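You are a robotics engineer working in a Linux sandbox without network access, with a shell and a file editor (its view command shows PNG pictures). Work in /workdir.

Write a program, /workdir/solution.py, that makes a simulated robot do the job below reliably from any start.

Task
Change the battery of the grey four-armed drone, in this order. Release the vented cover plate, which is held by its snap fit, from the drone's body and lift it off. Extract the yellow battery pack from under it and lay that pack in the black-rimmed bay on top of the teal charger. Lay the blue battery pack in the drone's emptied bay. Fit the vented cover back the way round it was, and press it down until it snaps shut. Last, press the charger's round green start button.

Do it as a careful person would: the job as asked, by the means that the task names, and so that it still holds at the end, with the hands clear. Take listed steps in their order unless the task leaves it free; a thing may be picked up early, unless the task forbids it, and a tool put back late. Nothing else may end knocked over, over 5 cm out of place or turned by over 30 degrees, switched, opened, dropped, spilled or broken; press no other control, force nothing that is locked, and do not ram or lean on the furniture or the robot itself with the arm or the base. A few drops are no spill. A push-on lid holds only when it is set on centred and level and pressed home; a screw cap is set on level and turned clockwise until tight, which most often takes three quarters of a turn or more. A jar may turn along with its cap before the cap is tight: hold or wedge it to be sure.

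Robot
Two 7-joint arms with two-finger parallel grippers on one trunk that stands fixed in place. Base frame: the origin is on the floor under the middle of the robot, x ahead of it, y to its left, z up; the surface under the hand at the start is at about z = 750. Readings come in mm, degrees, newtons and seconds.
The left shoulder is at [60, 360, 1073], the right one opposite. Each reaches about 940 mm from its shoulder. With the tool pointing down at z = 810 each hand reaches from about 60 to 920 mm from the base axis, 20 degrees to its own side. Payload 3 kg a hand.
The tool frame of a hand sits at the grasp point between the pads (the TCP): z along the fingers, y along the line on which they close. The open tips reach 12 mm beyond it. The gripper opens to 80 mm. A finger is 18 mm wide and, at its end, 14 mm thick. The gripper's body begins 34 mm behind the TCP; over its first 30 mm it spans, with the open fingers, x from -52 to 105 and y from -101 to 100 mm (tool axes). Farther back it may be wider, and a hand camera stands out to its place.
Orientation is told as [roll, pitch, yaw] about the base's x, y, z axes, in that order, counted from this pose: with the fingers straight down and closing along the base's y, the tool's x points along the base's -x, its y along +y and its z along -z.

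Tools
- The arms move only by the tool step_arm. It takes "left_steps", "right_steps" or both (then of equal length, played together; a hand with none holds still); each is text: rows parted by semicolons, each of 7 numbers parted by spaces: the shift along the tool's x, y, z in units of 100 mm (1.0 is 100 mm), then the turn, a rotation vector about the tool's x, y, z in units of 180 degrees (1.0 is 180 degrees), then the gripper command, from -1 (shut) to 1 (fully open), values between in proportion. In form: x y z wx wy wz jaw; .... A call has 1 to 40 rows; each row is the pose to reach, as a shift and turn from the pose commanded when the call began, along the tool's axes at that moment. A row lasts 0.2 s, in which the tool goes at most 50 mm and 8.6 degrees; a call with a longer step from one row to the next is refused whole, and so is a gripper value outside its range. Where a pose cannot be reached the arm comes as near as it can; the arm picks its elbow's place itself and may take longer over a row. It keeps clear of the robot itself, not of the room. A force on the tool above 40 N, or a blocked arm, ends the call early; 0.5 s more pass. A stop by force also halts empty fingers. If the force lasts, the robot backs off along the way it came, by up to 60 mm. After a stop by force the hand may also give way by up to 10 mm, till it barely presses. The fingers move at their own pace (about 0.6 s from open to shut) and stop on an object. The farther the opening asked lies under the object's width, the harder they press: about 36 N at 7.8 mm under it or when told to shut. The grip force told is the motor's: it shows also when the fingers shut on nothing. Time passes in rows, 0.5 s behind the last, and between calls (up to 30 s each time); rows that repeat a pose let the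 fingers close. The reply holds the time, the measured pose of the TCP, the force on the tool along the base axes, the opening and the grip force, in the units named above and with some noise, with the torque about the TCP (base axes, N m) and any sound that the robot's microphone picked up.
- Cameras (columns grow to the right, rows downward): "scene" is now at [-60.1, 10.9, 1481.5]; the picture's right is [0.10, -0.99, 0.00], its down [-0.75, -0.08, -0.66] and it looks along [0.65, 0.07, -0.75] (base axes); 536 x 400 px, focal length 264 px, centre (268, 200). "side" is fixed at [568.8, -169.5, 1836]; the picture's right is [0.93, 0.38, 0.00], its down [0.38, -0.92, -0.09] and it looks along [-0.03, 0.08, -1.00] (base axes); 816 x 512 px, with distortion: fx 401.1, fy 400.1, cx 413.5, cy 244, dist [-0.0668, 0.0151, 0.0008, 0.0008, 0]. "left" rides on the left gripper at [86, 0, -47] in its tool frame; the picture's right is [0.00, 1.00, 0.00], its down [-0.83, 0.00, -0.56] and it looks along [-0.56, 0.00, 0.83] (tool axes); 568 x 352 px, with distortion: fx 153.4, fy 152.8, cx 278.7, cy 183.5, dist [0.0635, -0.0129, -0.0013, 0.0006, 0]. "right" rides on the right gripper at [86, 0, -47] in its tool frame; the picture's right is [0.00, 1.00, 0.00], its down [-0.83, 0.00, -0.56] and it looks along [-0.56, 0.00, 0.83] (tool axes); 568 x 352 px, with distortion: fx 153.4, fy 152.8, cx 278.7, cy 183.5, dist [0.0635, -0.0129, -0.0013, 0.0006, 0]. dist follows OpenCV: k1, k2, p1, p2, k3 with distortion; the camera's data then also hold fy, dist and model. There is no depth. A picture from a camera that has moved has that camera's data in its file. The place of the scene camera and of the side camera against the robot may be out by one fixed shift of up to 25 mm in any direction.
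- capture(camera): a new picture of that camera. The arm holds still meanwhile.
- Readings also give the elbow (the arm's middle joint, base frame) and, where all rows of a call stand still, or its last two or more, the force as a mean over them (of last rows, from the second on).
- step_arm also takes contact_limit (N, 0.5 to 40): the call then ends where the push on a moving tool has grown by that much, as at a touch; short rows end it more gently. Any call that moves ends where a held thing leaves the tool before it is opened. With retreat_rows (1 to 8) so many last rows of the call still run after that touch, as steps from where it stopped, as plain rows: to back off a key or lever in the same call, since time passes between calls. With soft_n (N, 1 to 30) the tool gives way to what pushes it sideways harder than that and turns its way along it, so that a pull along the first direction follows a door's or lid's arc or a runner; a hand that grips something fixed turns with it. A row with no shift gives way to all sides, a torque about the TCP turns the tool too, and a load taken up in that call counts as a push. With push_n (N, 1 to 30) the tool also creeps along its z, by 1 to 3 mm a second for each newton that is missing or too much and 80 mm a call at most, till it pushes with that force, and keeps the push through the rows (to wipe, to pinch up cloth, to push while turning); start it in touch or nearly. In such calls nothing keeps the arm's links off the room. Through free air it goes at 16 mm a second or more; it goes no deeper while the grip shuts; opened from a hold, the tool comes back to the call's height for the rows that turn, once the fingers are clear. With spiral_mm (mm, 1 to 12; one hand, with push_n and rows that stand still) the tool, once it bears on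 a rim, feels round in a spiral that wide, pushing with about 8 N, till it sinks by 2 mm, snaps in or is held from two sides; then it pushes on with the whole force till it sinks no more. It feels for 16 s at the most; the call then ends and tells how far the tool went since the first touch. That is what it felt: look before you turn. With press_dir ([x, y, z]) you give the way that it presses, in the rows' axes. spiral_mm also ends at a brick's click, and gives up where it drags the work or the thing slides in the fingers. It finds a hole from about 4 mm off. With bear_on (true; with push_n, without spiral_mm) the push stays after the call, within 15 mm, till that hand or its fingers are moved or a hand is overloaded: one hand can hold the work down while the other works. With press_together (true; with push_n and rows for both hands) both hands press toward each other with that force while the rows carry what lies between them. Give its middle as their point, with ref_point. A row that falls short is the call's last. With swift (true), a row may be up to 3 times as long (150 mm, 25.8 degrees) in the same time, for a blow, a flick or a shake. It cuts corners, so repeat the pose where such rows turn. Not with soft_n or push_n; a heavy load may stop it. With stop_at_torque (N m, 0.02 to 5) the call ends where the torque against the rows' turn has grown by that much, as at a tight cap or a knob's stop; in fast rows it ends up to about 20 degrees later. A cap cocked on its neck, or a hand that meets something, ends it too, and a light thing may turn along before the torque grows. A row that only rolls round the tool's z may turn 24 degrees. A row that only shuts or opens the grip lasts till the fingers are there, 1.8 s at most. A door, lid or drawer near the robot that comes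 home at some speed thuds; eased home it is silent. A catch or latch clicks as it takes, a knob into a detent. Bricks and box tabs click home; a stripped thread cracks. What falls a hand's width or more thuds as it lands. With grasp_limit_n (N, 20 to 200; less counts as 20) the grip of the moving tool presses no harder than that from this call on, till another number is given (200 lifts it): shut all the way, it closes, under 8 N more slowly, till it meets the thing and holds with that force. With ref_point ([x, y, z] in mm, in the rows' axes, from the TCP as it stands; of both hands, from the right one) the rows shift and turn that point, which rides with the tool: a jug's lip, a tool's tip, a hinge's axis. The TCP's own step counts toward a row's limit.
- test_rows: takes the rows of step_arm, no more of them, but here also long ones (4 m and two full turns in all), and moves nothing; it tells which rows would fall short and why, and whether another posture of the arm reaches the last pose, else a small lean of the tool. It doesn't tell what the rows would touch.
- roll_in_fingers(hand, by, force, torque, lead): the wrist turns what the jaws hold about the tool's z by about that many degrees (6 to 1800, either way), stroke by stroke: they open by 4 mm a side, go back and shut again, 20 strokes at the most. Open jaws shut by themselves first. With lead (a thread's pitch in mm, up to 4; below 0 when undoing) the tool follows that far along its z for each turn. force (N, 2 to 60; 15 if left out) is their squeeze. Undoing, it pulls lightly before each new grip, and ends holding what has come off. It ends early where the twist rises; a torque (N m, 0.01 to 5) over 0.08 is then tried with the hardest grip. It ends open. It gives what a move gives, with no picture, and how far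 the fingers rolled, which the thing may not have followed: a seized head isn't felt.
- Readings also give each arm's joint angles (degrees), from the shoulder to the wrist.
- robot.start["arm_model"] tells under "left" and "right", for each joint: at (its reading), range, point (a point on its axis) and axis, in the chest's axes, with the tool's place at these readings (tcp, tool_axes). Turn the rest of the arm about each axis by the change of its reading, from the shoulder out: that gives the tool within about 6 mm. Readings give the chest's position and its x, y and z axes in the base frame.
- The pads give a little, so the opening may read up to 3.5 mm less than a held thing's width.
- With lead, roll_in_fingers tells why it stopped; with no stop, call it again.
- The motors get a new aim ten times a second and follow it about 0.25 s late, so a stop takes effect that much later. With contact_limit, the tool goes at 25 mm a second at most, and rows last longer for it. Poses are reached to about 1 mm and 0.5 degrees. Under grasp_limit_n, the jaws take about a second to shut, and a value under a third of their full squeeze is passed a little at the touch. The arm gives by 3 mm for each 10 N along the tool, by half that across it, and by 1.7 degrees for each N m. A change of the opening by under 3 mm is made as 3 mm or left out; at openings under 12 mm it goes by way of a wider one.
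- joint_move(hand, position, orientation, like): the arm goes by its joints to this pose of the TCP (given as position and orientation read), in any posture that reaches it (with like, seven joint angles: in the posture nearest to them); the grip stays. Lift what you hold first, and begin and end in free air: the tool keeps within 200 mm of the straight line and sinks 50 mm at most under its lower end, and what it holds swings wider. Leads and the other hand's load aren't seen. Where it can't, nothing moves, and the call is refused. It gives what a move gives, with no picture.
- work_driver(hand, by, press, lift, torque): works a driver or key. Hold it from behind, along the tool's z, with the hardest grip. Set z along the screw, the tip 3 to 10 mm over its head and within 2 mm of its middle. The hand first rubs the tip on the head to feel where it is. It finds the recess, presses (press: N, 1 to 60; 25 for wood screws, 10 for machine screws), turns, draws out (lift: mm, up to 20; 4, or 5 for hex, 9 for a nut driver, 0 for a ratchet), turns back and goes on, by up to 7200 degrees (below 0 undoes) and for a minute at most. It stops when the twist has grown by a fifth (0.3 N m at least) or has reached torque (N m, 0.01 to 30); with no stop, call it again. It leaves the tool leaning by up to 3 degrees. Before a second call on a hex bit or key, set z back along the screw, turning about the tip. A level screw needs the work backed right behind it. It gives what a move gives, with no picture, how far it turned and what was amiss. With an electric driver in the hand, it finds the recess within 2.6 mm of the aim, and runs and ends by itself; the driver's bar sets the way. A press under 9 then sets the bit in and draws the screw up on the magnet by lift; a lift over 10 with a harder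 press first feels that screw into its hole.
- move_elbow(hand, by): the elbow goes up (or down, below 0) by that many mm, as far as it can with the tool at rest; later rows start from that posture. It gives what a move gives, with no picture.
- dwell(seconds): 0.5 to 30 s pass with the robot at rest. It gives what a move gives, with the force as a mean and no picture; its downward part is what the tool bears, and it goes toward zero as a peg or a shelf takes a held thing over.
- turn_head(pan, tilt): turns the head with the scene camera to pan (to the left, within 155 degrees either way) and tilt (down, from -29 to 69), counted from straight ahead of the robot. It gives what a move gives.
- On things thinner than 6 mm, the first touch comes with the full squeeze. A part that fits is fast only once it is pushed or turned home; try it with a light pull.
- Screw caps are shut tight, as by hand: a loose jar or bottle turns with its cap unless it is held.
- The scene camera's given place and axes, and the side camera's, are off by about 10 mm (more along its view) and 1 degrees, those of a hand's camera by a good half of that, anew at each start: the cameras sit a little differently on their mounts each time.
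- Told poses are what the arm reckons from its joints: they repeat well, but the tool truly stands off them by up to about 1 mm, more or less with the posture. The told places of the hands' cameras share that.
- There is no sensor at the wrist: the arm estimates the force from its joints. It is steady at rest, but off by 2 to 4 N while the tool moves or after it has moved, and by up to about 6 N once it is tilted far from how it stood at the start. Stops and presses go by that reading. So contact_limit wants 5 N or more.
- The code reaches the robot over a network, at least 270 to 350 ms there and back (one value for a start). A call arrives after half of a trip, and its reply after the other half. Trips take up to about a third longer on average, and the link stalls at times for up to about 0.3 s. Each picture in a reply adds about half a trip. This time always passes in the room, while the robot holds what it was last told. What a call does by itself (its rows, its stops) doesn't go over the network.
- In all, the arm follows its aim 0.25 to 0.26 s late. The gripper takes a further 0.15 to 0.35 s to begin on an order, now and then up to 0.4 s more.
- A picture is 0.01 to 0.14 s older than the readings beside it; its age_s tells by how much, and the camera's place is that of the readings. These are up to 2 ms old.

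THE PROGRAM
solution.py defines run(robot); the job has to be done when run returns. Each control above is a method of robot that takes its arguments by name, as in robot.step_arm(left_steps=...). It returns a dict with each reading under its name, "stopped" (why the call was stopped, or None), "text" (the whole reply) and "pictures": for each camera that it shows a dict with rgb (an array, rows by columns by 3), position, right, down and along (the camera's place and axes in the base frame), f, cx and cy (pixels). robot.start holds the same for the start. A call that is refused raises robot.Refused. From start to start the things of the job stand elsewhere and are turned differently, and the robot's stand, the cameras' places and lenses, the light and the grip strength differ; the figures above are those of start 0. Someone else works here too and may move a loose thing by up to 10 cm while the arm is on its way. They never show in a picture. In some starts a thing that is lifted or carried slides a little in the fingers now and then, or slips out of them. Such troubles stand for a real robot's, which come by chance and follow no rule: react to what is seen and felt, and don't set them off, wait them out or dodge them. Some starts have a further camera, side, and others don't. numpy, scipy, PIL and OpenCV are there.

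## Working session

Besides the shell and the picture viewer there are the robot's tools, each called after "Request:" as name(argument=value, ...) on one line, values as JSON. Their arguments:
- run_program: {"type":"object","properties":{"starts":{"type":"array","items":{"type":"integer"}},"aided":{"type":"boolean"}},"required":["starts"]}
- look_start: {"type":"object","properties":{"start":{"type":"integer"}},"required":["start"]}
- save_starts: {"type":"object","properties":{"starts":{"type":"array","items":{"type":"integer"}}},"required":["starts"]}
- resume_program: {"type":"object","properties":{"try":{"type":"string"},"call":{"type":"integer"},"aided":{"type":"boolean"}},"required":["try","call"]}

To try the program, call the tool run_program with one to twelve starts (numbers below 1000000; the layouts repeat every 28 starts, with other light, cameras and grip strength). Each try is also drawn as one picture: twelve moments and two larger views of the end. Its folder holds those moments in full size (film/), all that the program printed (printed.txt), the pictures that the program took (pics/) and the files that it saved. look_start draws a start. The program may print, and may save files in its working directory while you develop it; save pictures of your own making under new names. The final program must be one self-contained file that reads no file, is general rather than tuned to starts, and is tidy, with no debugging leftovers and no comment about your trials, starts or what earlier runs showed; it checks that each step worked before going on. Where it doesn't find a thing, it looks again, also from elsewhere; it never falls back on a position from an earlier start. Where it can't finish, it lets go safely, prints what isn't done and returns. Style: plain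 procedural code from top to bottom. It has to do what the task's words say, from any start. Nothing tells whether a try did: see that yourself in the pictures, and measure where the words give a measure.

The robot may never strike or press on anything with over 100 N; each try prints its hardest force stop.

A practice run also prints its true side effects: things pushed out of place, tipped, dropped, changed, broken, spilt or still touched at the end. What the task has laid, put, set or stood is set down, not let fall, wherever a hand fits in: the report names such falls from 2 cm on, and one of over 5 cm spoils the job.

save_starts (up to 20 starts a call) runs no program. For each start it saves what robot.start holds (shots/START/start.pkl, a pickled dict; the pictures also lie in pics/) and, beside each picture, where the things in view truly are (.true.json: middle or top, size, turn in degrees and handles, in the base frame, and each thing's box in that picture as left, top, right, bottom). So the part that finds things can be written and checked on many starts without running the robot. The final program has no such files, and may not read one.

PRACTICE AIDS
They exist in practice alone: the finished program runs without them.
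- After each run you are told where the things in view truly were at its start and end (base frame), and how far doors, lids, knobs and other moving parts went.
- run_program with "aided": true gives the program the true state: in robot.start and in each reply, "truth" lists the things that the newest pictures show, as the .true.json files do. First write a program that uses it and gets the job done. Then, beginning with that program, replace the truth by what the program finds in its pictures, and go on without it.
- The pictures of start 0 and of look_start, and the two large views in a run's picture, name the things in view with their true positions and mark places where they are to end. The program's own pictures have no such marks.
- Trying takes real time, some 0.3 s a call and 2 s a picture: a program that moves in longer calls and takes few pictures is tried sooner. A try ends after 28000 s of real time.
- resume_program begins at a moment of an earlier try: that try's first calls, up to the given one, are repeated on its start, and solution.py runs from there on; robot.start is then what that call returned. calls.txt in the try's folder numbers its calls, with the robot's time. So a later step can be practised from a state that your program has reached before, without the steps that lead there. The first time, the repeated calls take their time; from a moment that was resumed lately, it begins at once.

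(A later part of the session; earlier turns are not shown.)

```bash
cd /workdir; cat dev/p3.py
```

```text
# ---------------------------------------------------------------- finding things

LEVEL = [5, 5, 0.05, 0.05, 0.05, 3]
FLAT = [5, 5, 1, 0.2, 0.2, 3]
FREE = [8, 8, 8, 12, 12, 8]
ANY_YAW = range(0, 360, 6)
REST = {"left": pose([420, 430, TABLE + 250]), "right": pose([440, -260, TABLE + 190], 0, 18)}
LOOKOUTS = {
    "left": [pose([430, y, TABLE + 190], -40, 18) for y in (380, 150)],
    "right": [pose([x, y, TABLE + 190], *angles) for x, y, *angles in ((440, -260, 0, 18), (470, -500, 10, -5), (440, 20, 40, 18))],
}


def gate():
    """The free lane in front of the charger."""
    return at_height(state["known"]["charger"] @ pose([-40, -400, 0], 180), CLEAR)


def spot(name, view):
    """A rough pose of the thing from a picture of the whole table, or None."""
    if name == "charger":
        score, T = teal_spot(view, pose([650, -100, TABLE + 30]), (350, 550))
        return T @ pose([0, 0, 0], -90) @ pose([-25, 31, 0]) if score > 0.1 else None
    if name in LABELS:
        bare = pose((gate() @ [195, 60, 0, 1])[:3])
        matches = search(LABELS[name], view, at_height(bare, TABLE + 20), (230, 325), range(0, 360, 10), cell=2)
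        return next((T for score, T in matches if score > 0.53 and has_hue(name, view, T)), None)
    shape, z = (BRIM, TABLE + 25) if name == "cover" else (DRONE, TABLE + 54)
    score, T = search(shape, view, pose([420, 100, z]), (200, 380), range(0, 360, 5), cell=3 if name == "cover" else 4)[0]
    return T if score > 0.4 else None


def guesses(name, hand):
    """Where to look for a thing: where it was last seen, then wherever the head or the hand sights it."""
    if name in state["known"]:
        yield state["known"][name]
    T = spot(name, look("scene"))
    if T is not None:
        yield T
    for lookout in LOOKOUTS[hand]:
        if not reached(hand, lookout):
            continue
        for camera in (hand, "scene"):
            T = spot(name, look(camera))
            if T is not None:
                yield T


def recognise_flat(fine, coarse, least, view, guess):
    agree, T = find(fine, view, guess, FLAT, 12, (-3, 0, 3))
    if agree < least:
        rough = search(coarse, view, guess, 130, ANY_YAW, cell=2)[0][1]
        agree, T = find(fine, view, rough, FLAT, 10, (-4, -2, 0, 2, 4))
    return agree / least, T


def in_drone(pack):
    return np.hypot(*seen_from(state["known"]["drone"], pack)[:2, 3]) < 20


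def resting_pose(label, view, T):
    """The label tells its distance poorly, so it is put level at a height at which a pack can rest, unless it is clearly propped up."""
    eye = camera_pose(view)[:3, 3]
    z = min(state["table"] + np.array([23 if in_drone(T) else 20, 50]), key=lambda z: abs(T[2, 3] - z))
    place = pose(eye + (T[:3, 3] - eye) * (z - eye[2]) / (T[2, 3] - eye[2]), yaw_of(T))
    agree, level = fit(label, view, place, LEVEL) if tilt_of(T) < 10 else find(label, view, place, LEVEL, 10)
    if agree < 0.86:
        leans = [levelled(T) @ pose([0, 0, 0], 0, pitch) for pitch in (0, 20, -20)]
        share, propped = max((find(label, view, lean, FREE, 25, (0,), np.geomspace(0.8, 1.3, 11)) for lean in leans), key=first)
        if share > agree + 0.1 and abs(propped[2, 3] - z) > 5 and propped[2, 3] > state["table"] + 25:
            return share, propped
    return agree, level


def recognise_label(name, view, guess):
    """Only the label's stripe tells which end is +; where glare hides it, the view doesn't count as sure."""
    label, agree, T = LABELS[name], 0, guess
    for reach, *scope in ((20, (-6, 0, 6, 174, 180, 186)), (120, range(0, 360, 8)), (120, range(0, 360, 8), np.geomspace(0.7, 1.5, 8))):
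        if agree < 0.75:
            share, found = find(label, view, levelled(guess), FREE, reach, *scope)
            if share > agree and (reach < 120 or has_hue(name, view, found)):
                agree, T = share, found
    share, T = resting_pose(label, view, T)
    agree = max(agree, share)
    if measure(label[np.isclose(label[:, 1], STRIPE)], view, T, 1)[2].mean() < 0.7 or not has_hue(name, view, T):
        agree, T = min(agree, 0.62), facing(T, guess)
    return agree / 0.68, T


def recognise_pack(name, view, guess):
    """A pack that shows a flank or its contact pads in place of its label is told as lying on its side."""
    sure, T = recognise_label(name, view, guess)
    for face, z in ((flank_edges(WRAPS[name]), 26), (PADS, 20)):
        if sure < 1.2:
            agree, found = find(face, view, at_height(levelled(guess), state["table"] + z), LEVEL, 100, range(0, 180, 6))
            if agree > 0.85 and (face is PADS or has_hue(name, view, found)):
                return agree / 0.85, shifted(facing(found, guess), [0, 0, 0, 90, 0, 0])
    return sure, T


def recognise_cover(view, guess):
    """A loose cover may lie on the drone, on the table, or aslant between the two."""
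    best = find(VENTS, view, guess, FREE, 12, (-3, 0, 3), np.geomspace(0.88, 1.06, 7))
    rests = [shifted(at_height(levelled(guess), state["table"] + z), [0, 0, 0, roll, pitch, 0])
             for z, roll, pitch in ((54, 0, 0), (17, 0, 0), (40, 0, -22), (40, 0, 22), (40, -20, 0), (40, 20, 0))]
    for rest in rests:
        if best[0] < 0.88:
            best = max(best, find(VENTS, view, rest, FREE, 80, range(-32, 33, 4), np.geomspace(0.86, 1.12, 7)), key=first)
    for rest in rests:
        if best[0] < 0.75:
            rough = search(np.vstack([BRIM, VENTS[::4]]), view, rest, 110, range(0, 360, 8), (0.85, 1, 1.15), 2)[0][1]
            best = max(best, find(VENTS, view, rough, FREE, 14, (-6, -3, 0, 3, 6), np.geomspace(0.9, 1.1, 7)), key=first)
    agree, T = best
    return agree / 0.7 * (5 < T[2, 3] - state["table"] < 85 and tilt_of(T) < 45), T


def recognise(name, view, guess):
    """The thing's pose in a close view, and how sure that is: from 1 on it can be trusted."""
    if name in LABELS:
        return recognise_pack(name, view, guess)
    if name == "cover":
        return recognise_cover(view, guess)
    if name == "charger":
        return recognise_flat(PANEL, CASE, 0.45, view, guess)
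    return recognise_flat(TUB, DRONE, 0.5, view, guess)


def locate(name, hand, vantage):
    """Looks at a thing from vantage(its pose) till it is seen well from there; returns its pose and that view."""
    for guess in guesses(name, hand):
        doubts = 0
        for _ in range(6):
            aside = pose([(0, 0, 0), (20, -45, 10), (-20, 45, 0)][doubts])
            if not reached(hand, leaned(hand, drawn_in(hand, vantage(guess) @ aside))):
                break
            view = look(hand)
            sure, T = recognise(name, view, guess)
            if sure >= 1 and near(T, guess, 25, 12):
                state["known"][name] = T
                return T, view
            doubts += int(sure < 1)
            if sure < 0.5 or doubts > 2:
                break
            guess = T if sure > 0.75 else guess
    raise Setback(f"the {name} is nowhere to be seen")


# ---------------------------------------------------------------- the drone and its cover

BRIM_GRIP = pose([28, -2, -5.4], 1.5)
TOP_GRIP = pose([28, -2, 6], 1.5)
CUP_GRIP = pose([64.5, 130.5, -28], 245, -20)
LANE = [(0, 0, 12), (-35, 0, 12), (-70, -4, 12), (-105, -9, 12), (-140, -15, 11), (-222, -32, 8)]
STUDIES = {
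    "right": [(0, 0, 160), (0, 30, 130), (85, 0, 95), (170, 0, 95)],
    "left": [(0, 0, 160), (0, 30, 130), (-175, 0, 95), (-100, 0, 90)],
}


def aimed_at(T, yaw, pitch, distance):
    """The hand's pose whose camera looks at T's origin from that distance."""
    hand = pose([0, 0, 0], yaw, pitch)
    sight = np.array([-86, 0, 47]) + distance * np.array([np.sin(np.radians(22)), 0, -np.cos(np.radians(22))])
    return pose(T[:3, 3] - hand[:3, :3] @ sight, yaw, pitch)


def study_drone(hand, guess):
    """Looks at the closed drone from several sides, which also tells how the camera sits on the hand."""
    views, poses, mount, T = [], [], np.zeros(6), guess
    for angles in STUDIES[hand]:
        travel(hand, aimed_at(T, *angles))
        view = {**look(hand), "mount": mount}
        if not views:
            T = search(DRONE, view, T, 130, range(0, 360, 4), (0.9, 1, 1.1), 3)[0][1]
        agree, seen = find(VENTS, view, T, [5, 5, 5, 2, 2, 3], 14, (-4, -2, 0, 2, 4), np.geomspace(0.88, 1.12, 9))
        if agree < 0.7:
            return None
        views.append(view)
        poses.append(fit(CLOSED, view, seen, [1] * 6)[1])
        mount, T, miss = calibrate(CLOSED, views, poses, TABLE + 54)
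        if miss > 0.4:
            return None
    state["mount"][hand] = mount
    return levelled(T)


def beside(drone):
    """Where the right hand waits while the left one works over the drone."""
    return pose(drone[:3, 3] + [70, -320, 70], 100)


def find_drone():
    travel("left", REST["left"])
    for guess in guesses("drone", "right"):
        drone = study_drone("right", guess)
        if drone is not None:
            break
    else:
        raise Setback("the drone is nowhere to be seen")
    state["known"]["drone"], state["table"] = drone, drone[2, 3] - 54
    travel("right", beside(drone))
    cover = study_drone("left", drone)
    if cover is None or not near(cover, drone, 4, 2):
        raise Setback("the two hands don't see the drone in the same place")
    state["known"]["cover"], state["link"] = cover, seen_from(drone, cover)


def seat_of_cover():
    """The drone's pose as the left hand reckons it."""
    return state["known"]["drone"] @ state["link"]


def over_cover(cover):
    """A loose cover may be off its last known place, so it is looked at from farther back."""
    back = pose([0 if state["latched"] else -35, 0, 0])
    return at_height(levelled(cover @ BRIM_GRIP) @ back, max(cover[2, 3] + 32, CLEAR))


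def pinch_cover(grip, squeeze=200):
    """Shuts the fingers on the cover and tells the width they hold."""
    settle("left", grip @ pose([0, 0, 14]))
    move("left", grip, step=4, contact_limit=7)
    state["width"] = jaws("left", 0, grasp_limit_n=squeeze)
    if not 53 < state["width"] < 76:
        raise Setback("the fingers missed the cover")
    return state["width"]


def pull_cover(grip):
    """Eases the pinched cover upward, and tells whether it has popped and come clear of the body."""
    for _ in range(8):
        if state["latched"] and opening("left") > 67.8:
            play("left", [[0, 0, -0.014, 0, 0, 0]] * 2)
    if state["latched"] or opening("left") < 67.5:
        return False
    move("left", raised(grip, 11), step=3)
    caught = move("left", hand_pose("left") @ pose([0, 5, 0]), step=1.5, contact_limit=7)
    return not caught and not state["latched"] and opening("left") > 66


def release_cover(cover):
    """The right hand holds the drone by one of its arms while the left one pulls the cover off.

    Too deep a grip pinches the body as well; too shallow a one slides up the dome, and the fingers close in."""
    cup, grip = state["known"]["drone"] @ CUP_GRIP, cover @ BRIM_GRIP
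    jaws("right", 56)
    travel("right", cup @ pose([0, 0, 60]))
    try:
        for _ in range(6):
            if pinch_cover(grip) > 68.3:
                if state["jaw"]["right"] > 0:
                    move("right", cup, step=10, contact_limit=10)
                    if not 25 < jaws("right", 0) < 40:
                        raise Setback("the fingers missed the drone's arm")
                if pull_cover(grip):
                    state["load"]["left"] = ("cover", np.linalg.inv(BRIM_GRIP))
                    return
                move("left", raised(grip, 2), step=2, contact_limit=7)
            grip = raised(grip, 0.7 if opening("left") > 68.8 else -0.9)
            jaws("left", 80)
        raise Setback("the cover didn't come loose")
    finally:
        if "left" not in state["load"]:
            jaws("left", 80)
        jaws("right", 56)
        move("right", hand_pose("right") @ pose([0, 0, 70]), beside(state["known"]["drone"]))


def grip_cover(cover):
    """Takes up the loose cover lightly by its top, since the fingers can't get below a brim that rests on something."""
    pinch_cover(cover @ TOP_GRIP, 20)
    state["load"]["left"] = ("cover", seen_from(hand_pose("left"), cover))
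    if turned_over("left"):
        set_aside("left", at_height(seat_of_cover() @ pose([-185, 0, 0]), state["table"] + 17) @ TOP_GRIP)
        raise Setback("the cover lay too near the shoulder")


def hold_cover():
    jaws("left", 80)
    cover, _ = locate("cover", "left", over_cover)
    if state["latched"]:
        cover = levelled(cover)
        state["known"]["drone"] = cover @ np.linalg.inv(state["link"])
    if near(cover, seat_of_cover(), 8, 8):
        release_cover(cover)
    else:
        grip_cover(cover)


def carry_cover(places):
    """Carries the cover low through places counted from its seat; higher, once it has slid in the fingers."""
    for place in places:
        slid = opening("left") < state["width"] - 2
        goal = raised(seat_of_cover() @ pose(place) @ np.linalg.inv(state["load"]["left"][1]), 22 * slid)
        rise("left", goal[2, 3])
        move("left", goal, step=15)


def take_cover_off():
    """Lifts the cover over the pack, and ends with it held low over the table behind the drone."""
    if "left" not in state["load"]:
        hold_cover()
    here = seen_from(seat_of_cover() @ BRIM_GRIP, hand_pose("left"))[0, 3]
    carry_cover([(x, y, z + 12 * (x > -120)) for x, y, z in LANE[:-1] if x < here - 10] + LANE[-1:])


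def cover_in_hand():
    """The cover's pose in the hand, as seen now or else as last known; it may have pivoted between the pads."""
    view, hand, held = look("left"), hand_pose("left"), state["load"]["left"][1]
    for roll, pitch in sorted(product((0, 12, -12), (0, 7, -7, 14, -14, -22)), key=np.linalg.norm):
        guess = shifted(hand, [0, 0, 0, roll, pitch, 0]) @ held
        agree, cover = find(VENTS, view, guess, FREE, 12, (-3, 0, 3), np.geomspace(0.88, 1.06, 7))
        if agree > 0.7:
            state["load"]["left"] = ("cover", seen_from(hand, cover))
            break
    return state["load"]["left"][1]


def set_cover_on():
    carry_cover(LANE[-2::-1])
    for _ in range(3):
        grip = seat_of_cover() @ np.linalg.inv(cover_in_hand())
        if near(hand_pose("left"), raised(grip, 12), 1.5, 1):
            break
        settle("left", raised(grip, 12))
    move("left", raised(grip, -2), step=2, contact_limit=6)
    jaws("left", 80)
    state["known"]["cover"] = seat_of_cover()


def fit_cover():
    if not state["latched"]:
        take_cover_off()
        drone, _ = locate("drone", "right", lambda T: T @ pose([-25, 0, 41], 180))
        travel("right", beside(drone))
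        set_cover_on()
    cover, _ = locate("cover", "left", over_cover)
    if not state["latched"] and not near(cover, seat_of_cover(), 4, 4):
        raise Setback("the cover doesn't lie square on the drone")
    jaws("left", 0)
    for force in (12, 22):
        settle("left", levelled(cover) @ pose([0, 0, 20]))
        move("left", levelled(cover) @ pose([0, 0, 2]), step=2, contact_limit=force)
        rise("left")
        if state["latched"]:
            return travel("left", REST["left"])
    raise Setback("the cover didn't snap shut")


# ---------------------------------------------------------------- the packs and the button

# Each pack's new place, the heights there of its seated label and of the bay's rim, and how far the fingers may open.
HOMES = {"yellow pack": ("charger", 20, 8, 44), "blue pack": ("drone", -31, -24, 33)}


def pack_grip(pack):
    """With the camera over the pack's + end, unless the wrist can't turn that far."""
    grip = levelled(pack) @ pose([0, 0, 1.2], 180)
    return grip if abs(wrist_twist("right", grip)) < 135 else grip @ pose([0, 0, 0], 180)


def over_pack(pack):
    return at_height(pack_grip(pack), max(pack[2, 3] + 40, CLEAR))


def straddle(grip, spread, deeper):
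    """Lowers the fingers round a pack, and tells whether there was room for them."""
    if spread != state["jaw"]["right"]:
        jaws("right", spread)
    settle("right", raised(grip, 30))
    move("right", raised(grip, -deeper), step=6, contact_limit=7)
    if hand_pose("right")[2, 3] < grip[2, 3] + 4.5:
        return True
    move("right", at_height(hand_pose("right"), grip[2, 3] + 30), step=10)
    return False


def pick_pack(name, pack):
    """Grips the pack, and tells whether that grip will do for laying it in a bay.

    One that is propped up is gripped deep and toward its higher end; a toppled or hemmed-in one by its two ends."""
    grip = leaned("right", pack_grip(pack))
    move("right", raised(grip, 30), step=15)
    sure, seen = recognise(name, look("right"), pack)
    if sure < 0.75 or not near(levelled(seen), levelled(pack), 6, 5):
        state["known"][name] = seen if sure >= 0.75 else pack
        raise Setback(f"the {name} isn't where it was a moment ago")
    grip = levelled(seen) @ seen_from(levelled(pack), grip)
    toppled = tilt_of(seen) > 60
    propped = not toppled and (tilt_of(seen) > 3 or seen[2, 3] > state["table"] + 25 and not in_drone(seen))
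    crest = pose(seen[:3, 0] * np.clip(65 * seen[2, 0], -25, 25)) @ grip
    by_sides = not toppled and (straddle(crest, 46, 6 * propped) or straddle(crest, 32, 6 * propped))
    if not by_sides:
        grip = grip @ pose([0, 0, -4 * toppled], -90 if wrist_twist("right", grip) > 0 else 90, -18 * toppled)
        if not straddle(grip, 80, 6 * propped):
            raise Setback(f"there is no room for the fingers round the {name}")
    spread = state["jaw"]["right"]
    if abs(jaws("right", 0) - (25.5 if by_sides else 69.5)) > 3.5:
        jaws("right", spread)
        raise Setback(f"the fingers missed the {name}")
    state["load"]["right"] = (name, seen_from(hand_pose("right"), seen))
    return by_sides and not propped


def park_pack():
    """Sets the held pack on the table, clear of the other one, for a new grip; one on its side is rolled on by a face."""
    rise("right", CLEAR + 15)
    blue = spot("blue pack", look("scene"))
    taken = hand_pose("right") if blue is None else blue
    place = gate() @ pose([0 if seen_from(gate(), taken)[0, 3] > 110 else 220, 0, 15])
    travel("right", place)
    place = place @ pose([0, 0, 0], 0, 44 * (tilt_of(state["load"]["right"][1]) > 60))
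    move("right", at_height(place, state["table"] + 50), step=15)
    set_down("right", at_height(place, state["table"] + 13))


def fetch_pack(name):
    """Takes the pack up from wherever it lies, unless that is its place already; tells whether the hand has it.

    A turned-over wrist can only turn back empty, so it first sets the pack where the usual posture reaches it."""
    for _ in range(6):
        if "right" in state["load"]:
            rise("right")
            return True
        jaws("right", 46)
        pack, _ = locate(name, "right", over_pack)
        place, seat, *_ = HOMES[name]
        if near(pack, state["known"][place] @ pose([0, 0, seat]), 7, 7):
            return False
        good_grip = pick_pack(name, pack)
        if turned_over("right"):
            grip, bearing = hand_pose("right"), bearing_of("right", pack)
            outside = pose([340, 0, state["table"] + 21], yaw_of(grip) - bearing)
            set_aside("right", pose([*SHOULDER["right"], 0], np.clip(bearing, 10, 45)) @ outside)
        elif not good_grip:
            park_pack()
    raise Setback(f"the hand finds no good grip on the {name}")


def pack_in_hand(view):
    """The pack's pose in the hand. Its distance from the camera is too unsure to tell a small lengthwise slide."""
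    name, grasped = state["load"]["right"]
    hand = hand_pose("right")
    agree, pack = find(LABELS[name], view, hand @ grasped, [5, 1, 5, 1, 10, 1], 14, (0,), np.geomspace(0.72, 1.08, 9))
    if agree < 0.5:
        return grasped
    held = seen_from(hand, pack)
    ray = held[:3, 3] - seen_from(hand, camera_pose(view))[:3, 3]
    if abs(grasped[0, 3] - held[0, 3]) < 4.5:
        held[:3, 3] += ray * (grasped[0, 3] - held[0, 3]) / ray[0]
    return held


def over_bay(place, T, reversed_pack):
    if place == "charger":
        return T @ (pose([10, -30, 75]) if reversed_pack else pose([-40, -30, 75], 180))
    return T @ (pose([25, 0, 41]) if reversed_pack else pose([-25, 0, 41], 180))


def lay_pack(name):
    """Lays the held pack into its bay, + to +."""
    place, seat, rim, spread = HOMES[name]
    reversed_pack = state["load"]["right"][1][0, 0] > 0
    bay, view = locate(place, "right", lambda T: over_bay(place, T, reversed_pack))
    entry = bay @ pose([0, 0, rim + 20])
    move("right", raised(entry @ np.linalg.inv(pack_in_hand(view)), 18), step=15)
    view = look("right")
    sure, seen = recognise(place, view, bay)
    if sure >= 1 and not near(seen, bay, 4, 2):
        raise Setback(f"the {place} isn't where it was a moment ago")
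    held = pack_in_hand(view)
    for x, y in ((0, 0), (2.5, 0), (-2.5, 0), (0, 2), (0, -2), (5, 0), (-5, 0), (7.5, 0), (-7.5, 0)):
        grip = entry @ pose([x, y, 0]) @ np.linalg.inv(held)
        settle("right", raised(grip, 7))
        move("right", raised(grip, seat - rim - 24), step=3, contact_limit=6)
        if hand_pose("right")[2, 3] < grip[2, 3] - 4.5:
            break
        move("right", raised(hand_pose("right"), 7), step=10)
    else:
        park_pack()
        raise Setback(f"the {name} doesn't go into the bay")
    jaws("right", spread)
    state["known"][name] = bay @ pose([0, 0, seat])
    rise("right")
    bay, view = locate(place, "right", lambda T: over_bay(place, T, reversed_pack))
    sure, pack = recognise(name, view, bay @ pose([0, 0, seat]))
    if sure < 0.7 or not near(pack, bay @ pose([0, 0, seat]), 7, 7):
        raise Setback(f"the {name} doesn't lie in the bay")


def find_charger():
    travel("left", REST["left"])
    state["known"]["charger"] = next(guesses("charger", "right"), None)
    if state["known"]["charger"] is None:
        del state["known"]["charger"]
        raise Setback("the charger is nowhere to be seen")


def yellow_to_charger():
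    state["known"].setdefault("yellow pack", state["known"]["drone"] @ pose([0, 0, -4]))
    if fetch_pack("yellow pack"):
        if hand_pose("right")[0, 3] < gate()[0, 3] + 100:
            travel("right", gate())
        lay_pack("yellow pack")
    travel("right", raised(gate(), 20))


def blue_to_drone():
    if fetch_pack("blue pack"):
        drone = state["known"]["drone"]
        if not near(hand_pose("right"), drone, 130, 360):
            travel("right", at_height(pose(drone[:3, 3] + [0, -170, 0], 120), CLEAR))
        lay_pack("blue pack")


def press_start():
    jaws("right", 0)
    lane = state["known"]["charger"] @ pose([-20, -340, 120], 2)
    if hand_pose("right")[0, 3] < lane[0, 3] + 100:
        travel("right", lane)
    charger, _ = locate("charger", "right", lambda T: T @ pose([16, -66, 80], 2))
    button = levelled(charger) @ pose(BUTTON, 2)
    move("right", raised(button, 30), step=20)
    settle("right", raised(button, 16))
    state["clicked"], idle = False, state["reading"]["right_force"][2]
    for _ in range(11):
        play("right", [[0, 0, 0.005, 0, 0, 0], [0, 0, 0.01, 0, 0, 0]])
        if state["clicked"] or state["reading"]["right_force"][2] > idle + 15:
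            break
    move("right", raised(button, 30), charger @ pose([16, -66, 80], 2), step=20)
    if not state["clicked"]:
        raise Setback("the button didn't click")


def draw_back():
    travel("right", state["known"]["charger"] @ pose([-20, -340, 120], 2))


def let_go():
    """Sets down what the hands hold, if possible where it was taken up, and draws them back."""
    for hand in ("right", "left"):
        try:
            if hand in state["load"]:
                name, grasped = state["load"][hand]
                with suppress(Setback):
                    travel(hand, at_height(levelled(state["known"][name] @ np.linalg.inv(grasped)), CLEAR))
                move(hand, at_height(hand_pose(hand), state["table"] + 10), step=5, contact_limit=7)
            jaws(hand, min(80, opening(hand) + 12))
            rise(hand, CLEAR + 30)
        except (Setback, state["robot"].Refused) as why:
            print(f"The {hand} hand stays where it is: {why}.")


STEPS = [
    ("find the charger", find_charger),
    ("find the drone", find_drone),
    ("release the cover and lift it off", take_cover_off),
    ("lay the yellow pack in the charger", yellow_to_charger),
    ("lay the blue pack in the drone", blue_to_drone),
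    ("snap the cover back on", fit_cover),
    ("press the start button", press_start),
    ("draw the hand back", draw_back),
]


def work(steps):
    for number, (words, step) in enumerate(steps):
        for _ in range(8):
            try:
                step()
                break
            except (Setback, state["robot"].Refused) as why:
                print(f"Trying to {words}: {why}.")
        else:
            let_go()
            print("Not done: " + "; ".join(words for words, _ in steps[number:]) + ".")
            return
    print("The battery is changed and the charger started.")


def run(robot):
    state.update(robot=robot, reading=robot.start, jaw={"left": 80, "right": 80}, load={}, known={}, table=TABLE, latched=True,
                 mount={camera: np.zeros(6) for camera in ("left", "right", "scene")})
    work(STEPS)
```

```bash
cd /workdir; cat dev/p0.py dev/p1.py
```

```text
"""Changes the drone's battery: cover off, yellow pack into the charger, blue pack in, cover on, start button.

Poses are 4 x 4 matrices in mm. A hand's pose is the identity with its fingers straight down; its camera then
sits on its -x side. Things are found by matching the edges of their shapes in the pictures.
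"""
import re
from contextlib import suppress
from itertools import product

import cv2
import numpy as np
from scipy.interpolate import CubicSpline
from scipy.optimize import least_squares
from scipy.spatial.transform import Rotation

TABLE = 750.0
CLEAR = TABLE + 82
UP = np.array([0.0, 0.0, 1.0])
DOWN = np.diag([-1.0, 1.0, -1.0])
SHOULDER = {"left": np.array([60.0, 360.0]), "right": np.array([60.0, -360.0])}
state = {}


class Setback(Exception):
    """Something didn't work out; the step may be tried again."""


# ---------------------------------------------------------------- geometry

def turn(degrees):
    return Rotation.from_rotvec(degrees, degrees=True).as_matrix()


def pose(position, yaw=0.0, pitch=0.0):
    T = np.eye(4)
    T[:3, :3] = turn([0, 0, yaw]) @ turn([0, pitch, 0])
    T[:3, 3] = position
    return T


def shifted(T, x):
    """T after a shift x[:3] and a turn x[3:6] (degrees) in its own axes."""
    step = np.eye(4)
    step[:3, :3], step[:3, 3] = turn(x[3:6]), x[:3]
    return T @ step


def raised(T, mm):
    return pose(UP * mm) @ T


def at_height(T, z):
    return raised(T, z - T[2, 3])


def seen_from(A, B):
    return np.linalg.inv(A) @ B


def yaw_of(T):
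    return np.degrees(np.arctan2(T[1, 0] - T[0, 1], T[0, 0] + T[1, 1]))


def tilt_of(T):
    return np.degrees(np.arccos(min(T[2, 2], 1.0)))


def levelled(T):
    return pose(T[:3, 3], yaw_of(T))


def facing(T, like):
    """T, turned end for end if its x points against that of the other pose."""
    return T @ pose([0, 0, 0], 180 * (T[:3, 0] @ like[:3, 0] < 0))


def near(A, B, mm, degrees):
    change = seen_from(A, B)
    return np.linalg.norm(change[:3, 3]) < mm and np.degrees(Rotation.from_matrix(change[:3, :3]).magnitude()) < degrees


# ---------------------------------------------------------------- shapes
# The drone and its cover share a frame: the origin on the cover's top over the middle of the bay, x toward the
# narrow end. The charger's origin is the middle of its bay's floor, a pack's the middle of its label; x points to +.

GREY, TEAL, GOLD, GREEN = (1, 1, 1), (0.2, 1, 1), (1, 0.6, -0.1), (0.2, 1, -0.4)
SLOTS = [
    (-42.5, -16.6, 7.2), (-43.2, -10.4, 7.2), (-44.0, -4.1, 7.3), (-44.7, 2.3, 7.3), (-45.0, 8.7, 6.9), (-44.8, 15.2, 6.0),
    (-44.2, 21.7, 4.6), (-21.1, -30.1, 7.1), (-21.7, -24.1, 7.1), (-22.5, -18.1, 7.1), (-23.4, -11.9, 7.1), (-24.0, -5.8, 7.1),
    (-24.6, 0.5, 7.1), (-25.4, 6.8, 7.1), (-26.3, 13.2, 7.1), (-27.0, 19.7, 7.1), (-27.7, 26.3, 7.1), (-28.4, 32.9, 7.1),
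    (-2.4, -24.8, 7.0), (-3.3, -18.9, 7.0), (-3.9, -12.8, 7.0), (-4.7, -6.7, 7.0), (-5.5, -0.6, 7.0), (-6.2, 5.7, 7.0),
    (-7.0, 12.1, 7.0), (-7.7, 18.4, 7.0), (-8.5, 24.9, 7.0), (15.9, -25.3, 5.1), (15.5, -19.7, 6.9), (14.8, -13.8, 6.9),
    (14.3, -7.8, 6.9), (13.6, -1.8, 6.9), (12.8, 4.2, 6.9), (12.0, 10.4, 6.9), (11.4, 16.6, 6.9), (10.7, 23.0, 6.9),
    (33.8, -20.5, 6.8), (33.1, -14.6, 6.8), (32.5, -8.7, 6.8), (31.8, -2.6, 6.8), (31.0, 3.5, 6.8), (30.3, 9.7, 6.8),
    (29.6, 16.0, 6.8), (49.4, -21.3, 4.0), (49.6, -15.5, 5.3), (49.5, -9.6, 5.7), (49.0, -3.6, 6.0), (48.5, 2.4, 6.3),
    (48.1, 8.6, 6.4), (47.5, 14.8, 6.4),
]
RIM = [
    (63.0, 0.0), (61.0, 22.0), (57.1, 30.1), (47.0, 33.6), (22.0, 31.9), (0.0, 35.1), (-18.1, 41.6), (-36.0, 47.9),
    (-46.5, 43.4), (-60.7, 27.4), (-65.2, 0.0), (-60.6, -31.0), (-47.2, -47.9), (-32.0, -54.9), (-14.9, -47.6),
    (3.4, -38.6), (25.0, -33.5), (50.0, -32.7), (60.3, -28.3), (63.4, -18.0),
]
CUPS = [(63.7, 128.5, -19.8), (76.0, -125.6, -19.9), (-110.7, 118.1, 6.8), (-98.8, -132.1, 6.4)]
ROOTS = [(40, 38, -27), (41, -38, -27), (-50, 45, -14), (-47, -52, -14)]
BUTTON = (76.0, -66.0, 5.0)
STRIPE = -3.2


def edges(line, z, colour=GREY, spacing=3.0):
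    """Edge points along a polyline: place, direction to its left, and the change of colour that way."""
    line = np.array(line, float)
    run = np.r_[0, np.cumsum(np.linalg.norm(np.diff(line, axis=0), axis=1))]
    count = max(1, round(run[-1] / spacing))
    at = (np.arange(count) + 0.5) * run[-1] / count
    back, here, ahead = (np.stack([np.interp(at + d, run, c) for c in line.T], 1) for d in (-0.1, 0, 0.1))
    along = (ahead - back) / np.linalg.norm(ahead - back, axis=1)[:, None]
    colour = np.tile(np.array(colour) / np.linalg.norm(colour), (count, 1))
    return np.c_[here, np.full(count, z), -along[:, 1], along[:, 0], np.zeros(count), colour]


def box(x0, x1, y0, y1):
    return [(x0, y0), (x1, y0), (x1, y1), (x0, y1), (x0, y0)]


def ring(x, y, radius):
    angles = np.radians(np.arange(0, 361, 5))
    return np.c_[x + radius * np.cos(angles), y + radius * np.sin(angles)]


def loop(points, inset=0.0):
    """A smooth closed line through the points, moved to its left by inset."""
    points = np.array(points + points[:1], float)
    run = np.r_[0, np.cumsum(np.linalg.norm(np.diff(points, axis=0), axis=1))]
    curve, at = CubicSpline(run, points, bc_type="periodic"), np.linspace(0, run[-1], 400)
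    along = curve(at, 1) / np.linalg.norm(curve(at, 1), axis=1)[:, None]
    return curve(at) + inset * along[:, ::-1] * [-1, 1]


def slot_edges(x, y, half):
    lines = [[(1.5 - half, 1.15), (half - 1.5, 1.15)], [(half, 0.3), (half, -0.3)]]
    return np.vstack([edges(side * np.array(line) @ turn([0, 0, 3.45])[:2, :2] + (x, y), 0, spacing=4) for line in lines for side in (1, -1)])


def arm_edges(root, cup):
    along = np.subtract(cup, root)[:2]
    along = along / np.linalg.norm(along)
    ends, aside = np.array([root[:2], cup[:2] - 20 * along]), 6 * along[::-1] * (1, -1)
    return np.vstack([edges(ends + aside, root[2], spacing=6), edges(ends[::-1] - aside, root[2], spacing=6)])


def label_edges(wrap, stripe, half):
    ends = [edges([(26.6, -2), (26.6, 12)], 0, wrap, 1), edges([(-26.6, 12), (-26.6, -2)], 0, wrap, 1),
            edges([(-26.6, -4), (-26.6, -10)], 0, GREY, 1), edges([(26.6, -10), (26.6, -4)], 0, GREY, 1)]
    sides = [edges([(25, half), (-25, half)], 0, wrap, 2), edges([(-25, -half), (25, -half)], 0, wrap, 3),
             edges([(25, STRIPE), (-25, STRIPE)], 0, stripe, 2), edges([(-25, -10.7), (25, -10.7)], 0, stripe, 3)]
    return np.vstack(ends + sides)


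def flank_edges(wrap):
    corners = box(-26.6, 26.6, -9.4, 9.4)
    return np.vstack([edges(corners[k:k + 2], 0, wrap, 0.8 if k % 2 else 2) for k in range(4)])


VENTS = np.vstack([slot_edges(*slot) for slot in SLOTS])
BRIM = edges(loop(RIM, -2), -15, spacing=4)
RINGS = np.vstack([edges(line, z, spacing=5) for x, y, z in CUPS for line in (ring(x, y, 16.2), ring(x, y, 14.4)[::-1])])
CLOSED = np.vstack([VENTS, RINGS])
DRONE = np.vstack([BRIM, *map(arm_edges, ROOTS, CUPS), *(edges(ring(x, y, 17), z, spacing=8) for x, y, z in CUPS)])
TUB = np.vstack([
    edges(loop(RIM, -0.9), -17, spacing=4), edges(loop(RIM, 0.9)[::-1], -17, spacing=4),
    edges(box(-39.7, 39.7, -17.7, 17.7), -23.7), edges(box(-37, 37, -15, 15)[::-1], -23.7), RINGS,
])
DISPLAY = edges(box(-41, 41, -55, -30)[::-1], 1, TEAL)
CASE = np.vstack([DISPLAY, edges(box(-49, 99, -90, 28), 0, (-0.3, 1, 1), 6)])
PANEL = np.vstack([
    DISPLAY, edges(ring(*BUTTON[:2], 8), BUTTON[2], GREEN), edges([(-49, -20), (-49, -90), (99, -90), (99, 20)], 0, TEAL, 6),
    *(edges(box(x - 3.2, x + 3.2, -6.3, 6.3), 0.3, GOLD, 2) for x in (-28, 28)),
])
WRAPS = {"yellow pack": (1, 0.8, 0), "blue pack": (0, 0.3, 1)}
LABELS = {"yellow pack": label_edges(WRAPS["yellow pack"], (0, 0.2, 1), 12.4), "blue pack": label_edges(WRAPS["blue pack"], (1, 0.8, 0.3), 13.1)}
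PADS = np.vstack([edges(box(x - 3, x + 3, -6, 6), 0, GOLD, 1) for x in (-28, 28)])
HUES = {"yellow pack": ((0, 1, -1), 0.33), "blue pack": ((-1, 0, 1), 0.07)}


# ---------------------------------------------------------------- pictures

def view_of(picture):
    axes = np.array([picture["right"], picture["down"], picture["along"]], float).T
    told = pose(picture["position"])
    told[:3, :3] = Rotation.from_matrix(axes).as_matrix()
    dist = picture.get("dist")
    return {"told": told, "mount": np.zeros(6), "image": cv2.GaussianBlur(picture["rgb"].astype(np.float32), (0, 0), 0.6),
            "f": np.array([picture["f"], picture.get("fy") or picture["f"]]), "centre": np.array([picture["cx"], picture["cy"]]),
            "dist": np.zeros(5) if dist is None else np.array(dist, float)}


def camera_pose(view):
    return shifted(view["told"], view["mount"])


def project(view, T, points):
    M = seen_from(camera_pose(view), T)
    p = points @ M[:3, :3].T + M[:3, 3]
    depth = np.maximum(p[..., 2], np.hypot(p[..., 0], p[..., 1]) / 2.4 + 1e-6)
    x, y = p[..., 0] / depth, p[..., 1] / depth
    k1, k2, p1, p2, k3 = view["dist"]
    r2 = x * x + y * y
    g = 1 + r2 * (k1 + r2 * (k2 + r2 * k3))
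    bent = np.stack([x * g + 2 * p1 * x * y + p2 * (r2 + 2 * x * x), y * g + p1 * (r2 + 2 * y * y) + 2 * p2 * x * y], -1)
    return np.where((depth > p[..., 2])[..., None], -99, bent * view["f"] + view["centre"])


def sample(view, pixels):
    x, y = pixels[..., 0].astype(np.float32), pixels[..., 1].astype(np.float32)
    height, width = view["image"].shape[:2]
    inside = (x > 2) & (x < width - 3) & (y > 2) & (y < height - 3)
    return cv2.remap(view["image"], x, y, cv2.INTER_CUBIC, borderMode=cv2.BORDER_REPLICATE), inside


def plane_image(view, T, half, cell):
    """The picture laid on the x-y plane of T: columns follow x, rows follow y."""
    x, y = np.meshgrid(*(np.arange(-n, n + 1) * cell for n in np.round(np.ones(2) * half / cell)))
    return sample(view, project(view, T, np.stack([x, y, 0 * x], -1)))


def first(match):
    return match[0]


def search(model, view, T, reach, yaws, scales=(1.0,), cell=1.0):
    """The best distinct matches of the model within reach of T in its plane, each as (score, pose)."""
    level = model[:, 2].mean()
    T, places = T @ pose(UP * level), model[:, :3] - UP * level
    eye = seen_from(T, camera_pose(view))[:3, 3]
    lean = np.hypot(*eye[:2]) / abs(eye[2])
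    radius = int(max(scales) * (np.hypot(places[:, 0], places[:, 1]) + abs(places[:, 2]) * lean).max() * 1.1 / cell) + 3
    image, inside = plane_image(view, T, np.add(reach, radius * cell), cell)
    image = cv2.GaussianBlur(image, (0, 0), 0.7)
    slopes = [cv2.Sobel(image, -1, dx, 1 - dx) / 8 for dx in (1, 0)]
    size = np.sqrt(sum((g * g).sum(2) for g in slopes)) + 1.0 + 0.02 * image.max(2)
    slopes = [cv2.GaussianBlur(g * (inside / size)[..., None], (0, 0), 0.6) for g in slopes]
    matches = []
    for scale in scales:
        for yaw in yaws:
            points, normals = places @ turn([0, 0, yaw]).T * scale, model[:, 3:6] @ turn([0, 0, yaw]).T
            flat = eye[:2] + (points[:, :2] - eye[:2]) * eye[2] / (eye[2] - points[:, 2:])
            col, row = np.clip(np.round(flat / cell).astype(int) + radius, 0, 2 * radius).T
            score = 0
            for axis in (0, 1):
                stencil = np.zeros((2 * radius + 1, 2 * radius + 1, 3), np.float32)
                np.add.at(stencil, (row, col), normals[:, axis, None] * model[:, 6:] / len(model))
                score = score + cv2.matchTemplate(slopes[axis], stencil, cv2.TM_CCORR)
            for _ in range(2):
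                _, value, _, spot = cv2.minMaxLoc(score)
                cv2.circle(score, spot, 4, -1, -1)
                place = np.r_[(np.array(spot) - np.array(score.shape[::-1]) // 2) * cell, 0]
                matches.append((value, T @ pose(eye + (place - eye) / scale - UP * level, yaw)))
    best = []
    for value, found in sorted(matches, key=first, reverse=True):
        spots = project(view, found, model[::9, :3])
        if len(best) < 3 and all(np.linalg.norm(spots - other, axis=1).mean() > 4 for _, _, other in best):
            best.append((value, found, spots))
    return [match[:2] for match in best]


def measure(model, view, T, reach):
    """For each model point the nearest clear edge of its kind: pixel, direction across it, and whether one was found."""
    at = project(view, T, model[:, :3])
    along = project(view, T, model[:, :3] + 0.5 * np.cross(model[:, 3:6], UP)) - at
    along /= np.linalg.norm(along, axis=1)[:, None] + 1e-9
    step = project(view, T, model[:, :3] + 0.5 * model[:, 3:6]) - at
    across = along[:, ::-1] * [1, -1]
    across *= np.sign((across * step).sum(1))[:, None]
    limit = np.clip(2 * reach * (across * step).sum(1), 1.5, 14)[:, None]
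    offsets = np.arange(-30, 31) * 0.5
    strip = at[:, None] + offsets[:, None] * across[:, None]
    profile = sum(sample(view, strip + side * along[:, None])[0] for side in (-1, 0, 1)) / 3
    slope = np.gradient(profile, 0.5, axis=1)
    strength = (slope * model[:, None, 6:]).sum(2)
    peak = (strength >= np.roll(strength, 1, 1)) & (strength > np.roll(strength, -1, 1)) & (abs(offsets) <= limit)
    peak &= (strength > 0.6 * np.linalg.norm(slope, axis=2)) & (strength > 2 + 0.02 * profile.max(2))
    merit = np.sqrt(np.where(peak, strength, 0)) * np.exp(-((offsets / limit) ** 2))
    k, n = np.clip(merit.argmax(1), 1, len(offsets) - 2), np.arange(len(model))
    a, b, c = strength[n, k - 1], strength[n, k], strength[n, k + 1]
    offset = offsets[k] + 0.25 * np.clip((a - c) / np.minimum(a - 2 * b + c, -1e-6), -1, 1)
    found = (merit.max(1) > 0) & sample(view, at[None])[1][0]
    return at + offset[:, None] * across, across, found


def misses(model, view, T, seen, bloom):
    pixels, across, found = seen
    return (((project(view, T, model[:, :3]) - pixels) * across).sum(1) - bloom)[found]


def fit(model, view, T, slack):
    """Refines the pose T on the edges in the view, as (share of edges that agree, pose).

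    slack tells how far each of its six values may be off; the seventh unknown is how much bright areas bloom."""
    x = np.zeros(7)
    for reach in (3, 2, 1, 1):
        seen = measure(model, view, shifted(T, x), reach)

        def errors(x):
            miss = misses(model, view, shifted(T, x), seen, x[6]) / (0.3 + 0.2 * reach)
            return np.r_[0.5 * np.sign(miss) * np.sqrt(np.log1p(miss**2)), x / [*slack, 0.5]]

        x = least_squares(errors, x, method="lm", max_nfev=150).x
    T = shifted(T, x)
    return (abs(misses(model, view, T, measure(model, view, T, 1), x[6])) < 0.8).sum() / len(model), T


def find(model, view, T, slack, reach, yaws=(0,), scales=(1.0,), cell=1.0):
    return max((fit(model, view, found, slack) for _, found in search(model, view, T, reach, yaws, scales, cell)), key=first)


def calibrate(model, views, poses, height):
    """The camera's true seat on its hand, the model's pose and the miss left, from views fitted one by one."""
    seen = [measure(model, view, T, 1.5) for view, T in zip(views, poses)]

    def errors(x):
        T = shifted(poses[0], x)
        miss = [misses(model, {**view, "mount": x[7:]}, T, s, x[6]) for view, s in zip(views, seen)]
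        return np.r_[*miss, np.degrees(T[:2, 2]) / 0.2, (T[2, 3] - height) / 5, x[6], x[7:] / [8, 8, 15, 0.6, 0.6, 0.6]]

    x = least_squares(errors, np.r_[np.zeros(7), views[0]["mount"]], method="lm").x
    result = least_squares(errors, x, loss="cauchy", f_scale=0.5)
    return result.x[7:], shifted(poses[0], result.x), np.median(abs(result.fun))


def has_hue(name, view, T):
    """Whether the pack's colour shows on its face; glare may wash out most of it."""
    hue, least = HUES[name]
    image, _ = plane_image(view, T, (26, 13), 1)
    return np.percentile(image @ hue / (image.max(2) + 30), 90) > least


def teal_spot(view, T, reach):
    """Middle of the largest teal patch within reach of T in its plane, and how teal it is."""
    image, inside = plane_image(view, T, reach, 4)
    image = np.maximum(image, 0) * inside[..., None]
    teal = (image[..., 1:].min(2) - image[..., 0]) / (image.max(2) + 30)
    _, value, _, spot = cv2.minMaxLoc(cv2.blur(np.clip(teal, 0, 0.25), (31, 31)))
    return value, T @ pose([*(np.array(spot) - np.array(teal.shape[::-1]) // 2) * 4, 0])
```

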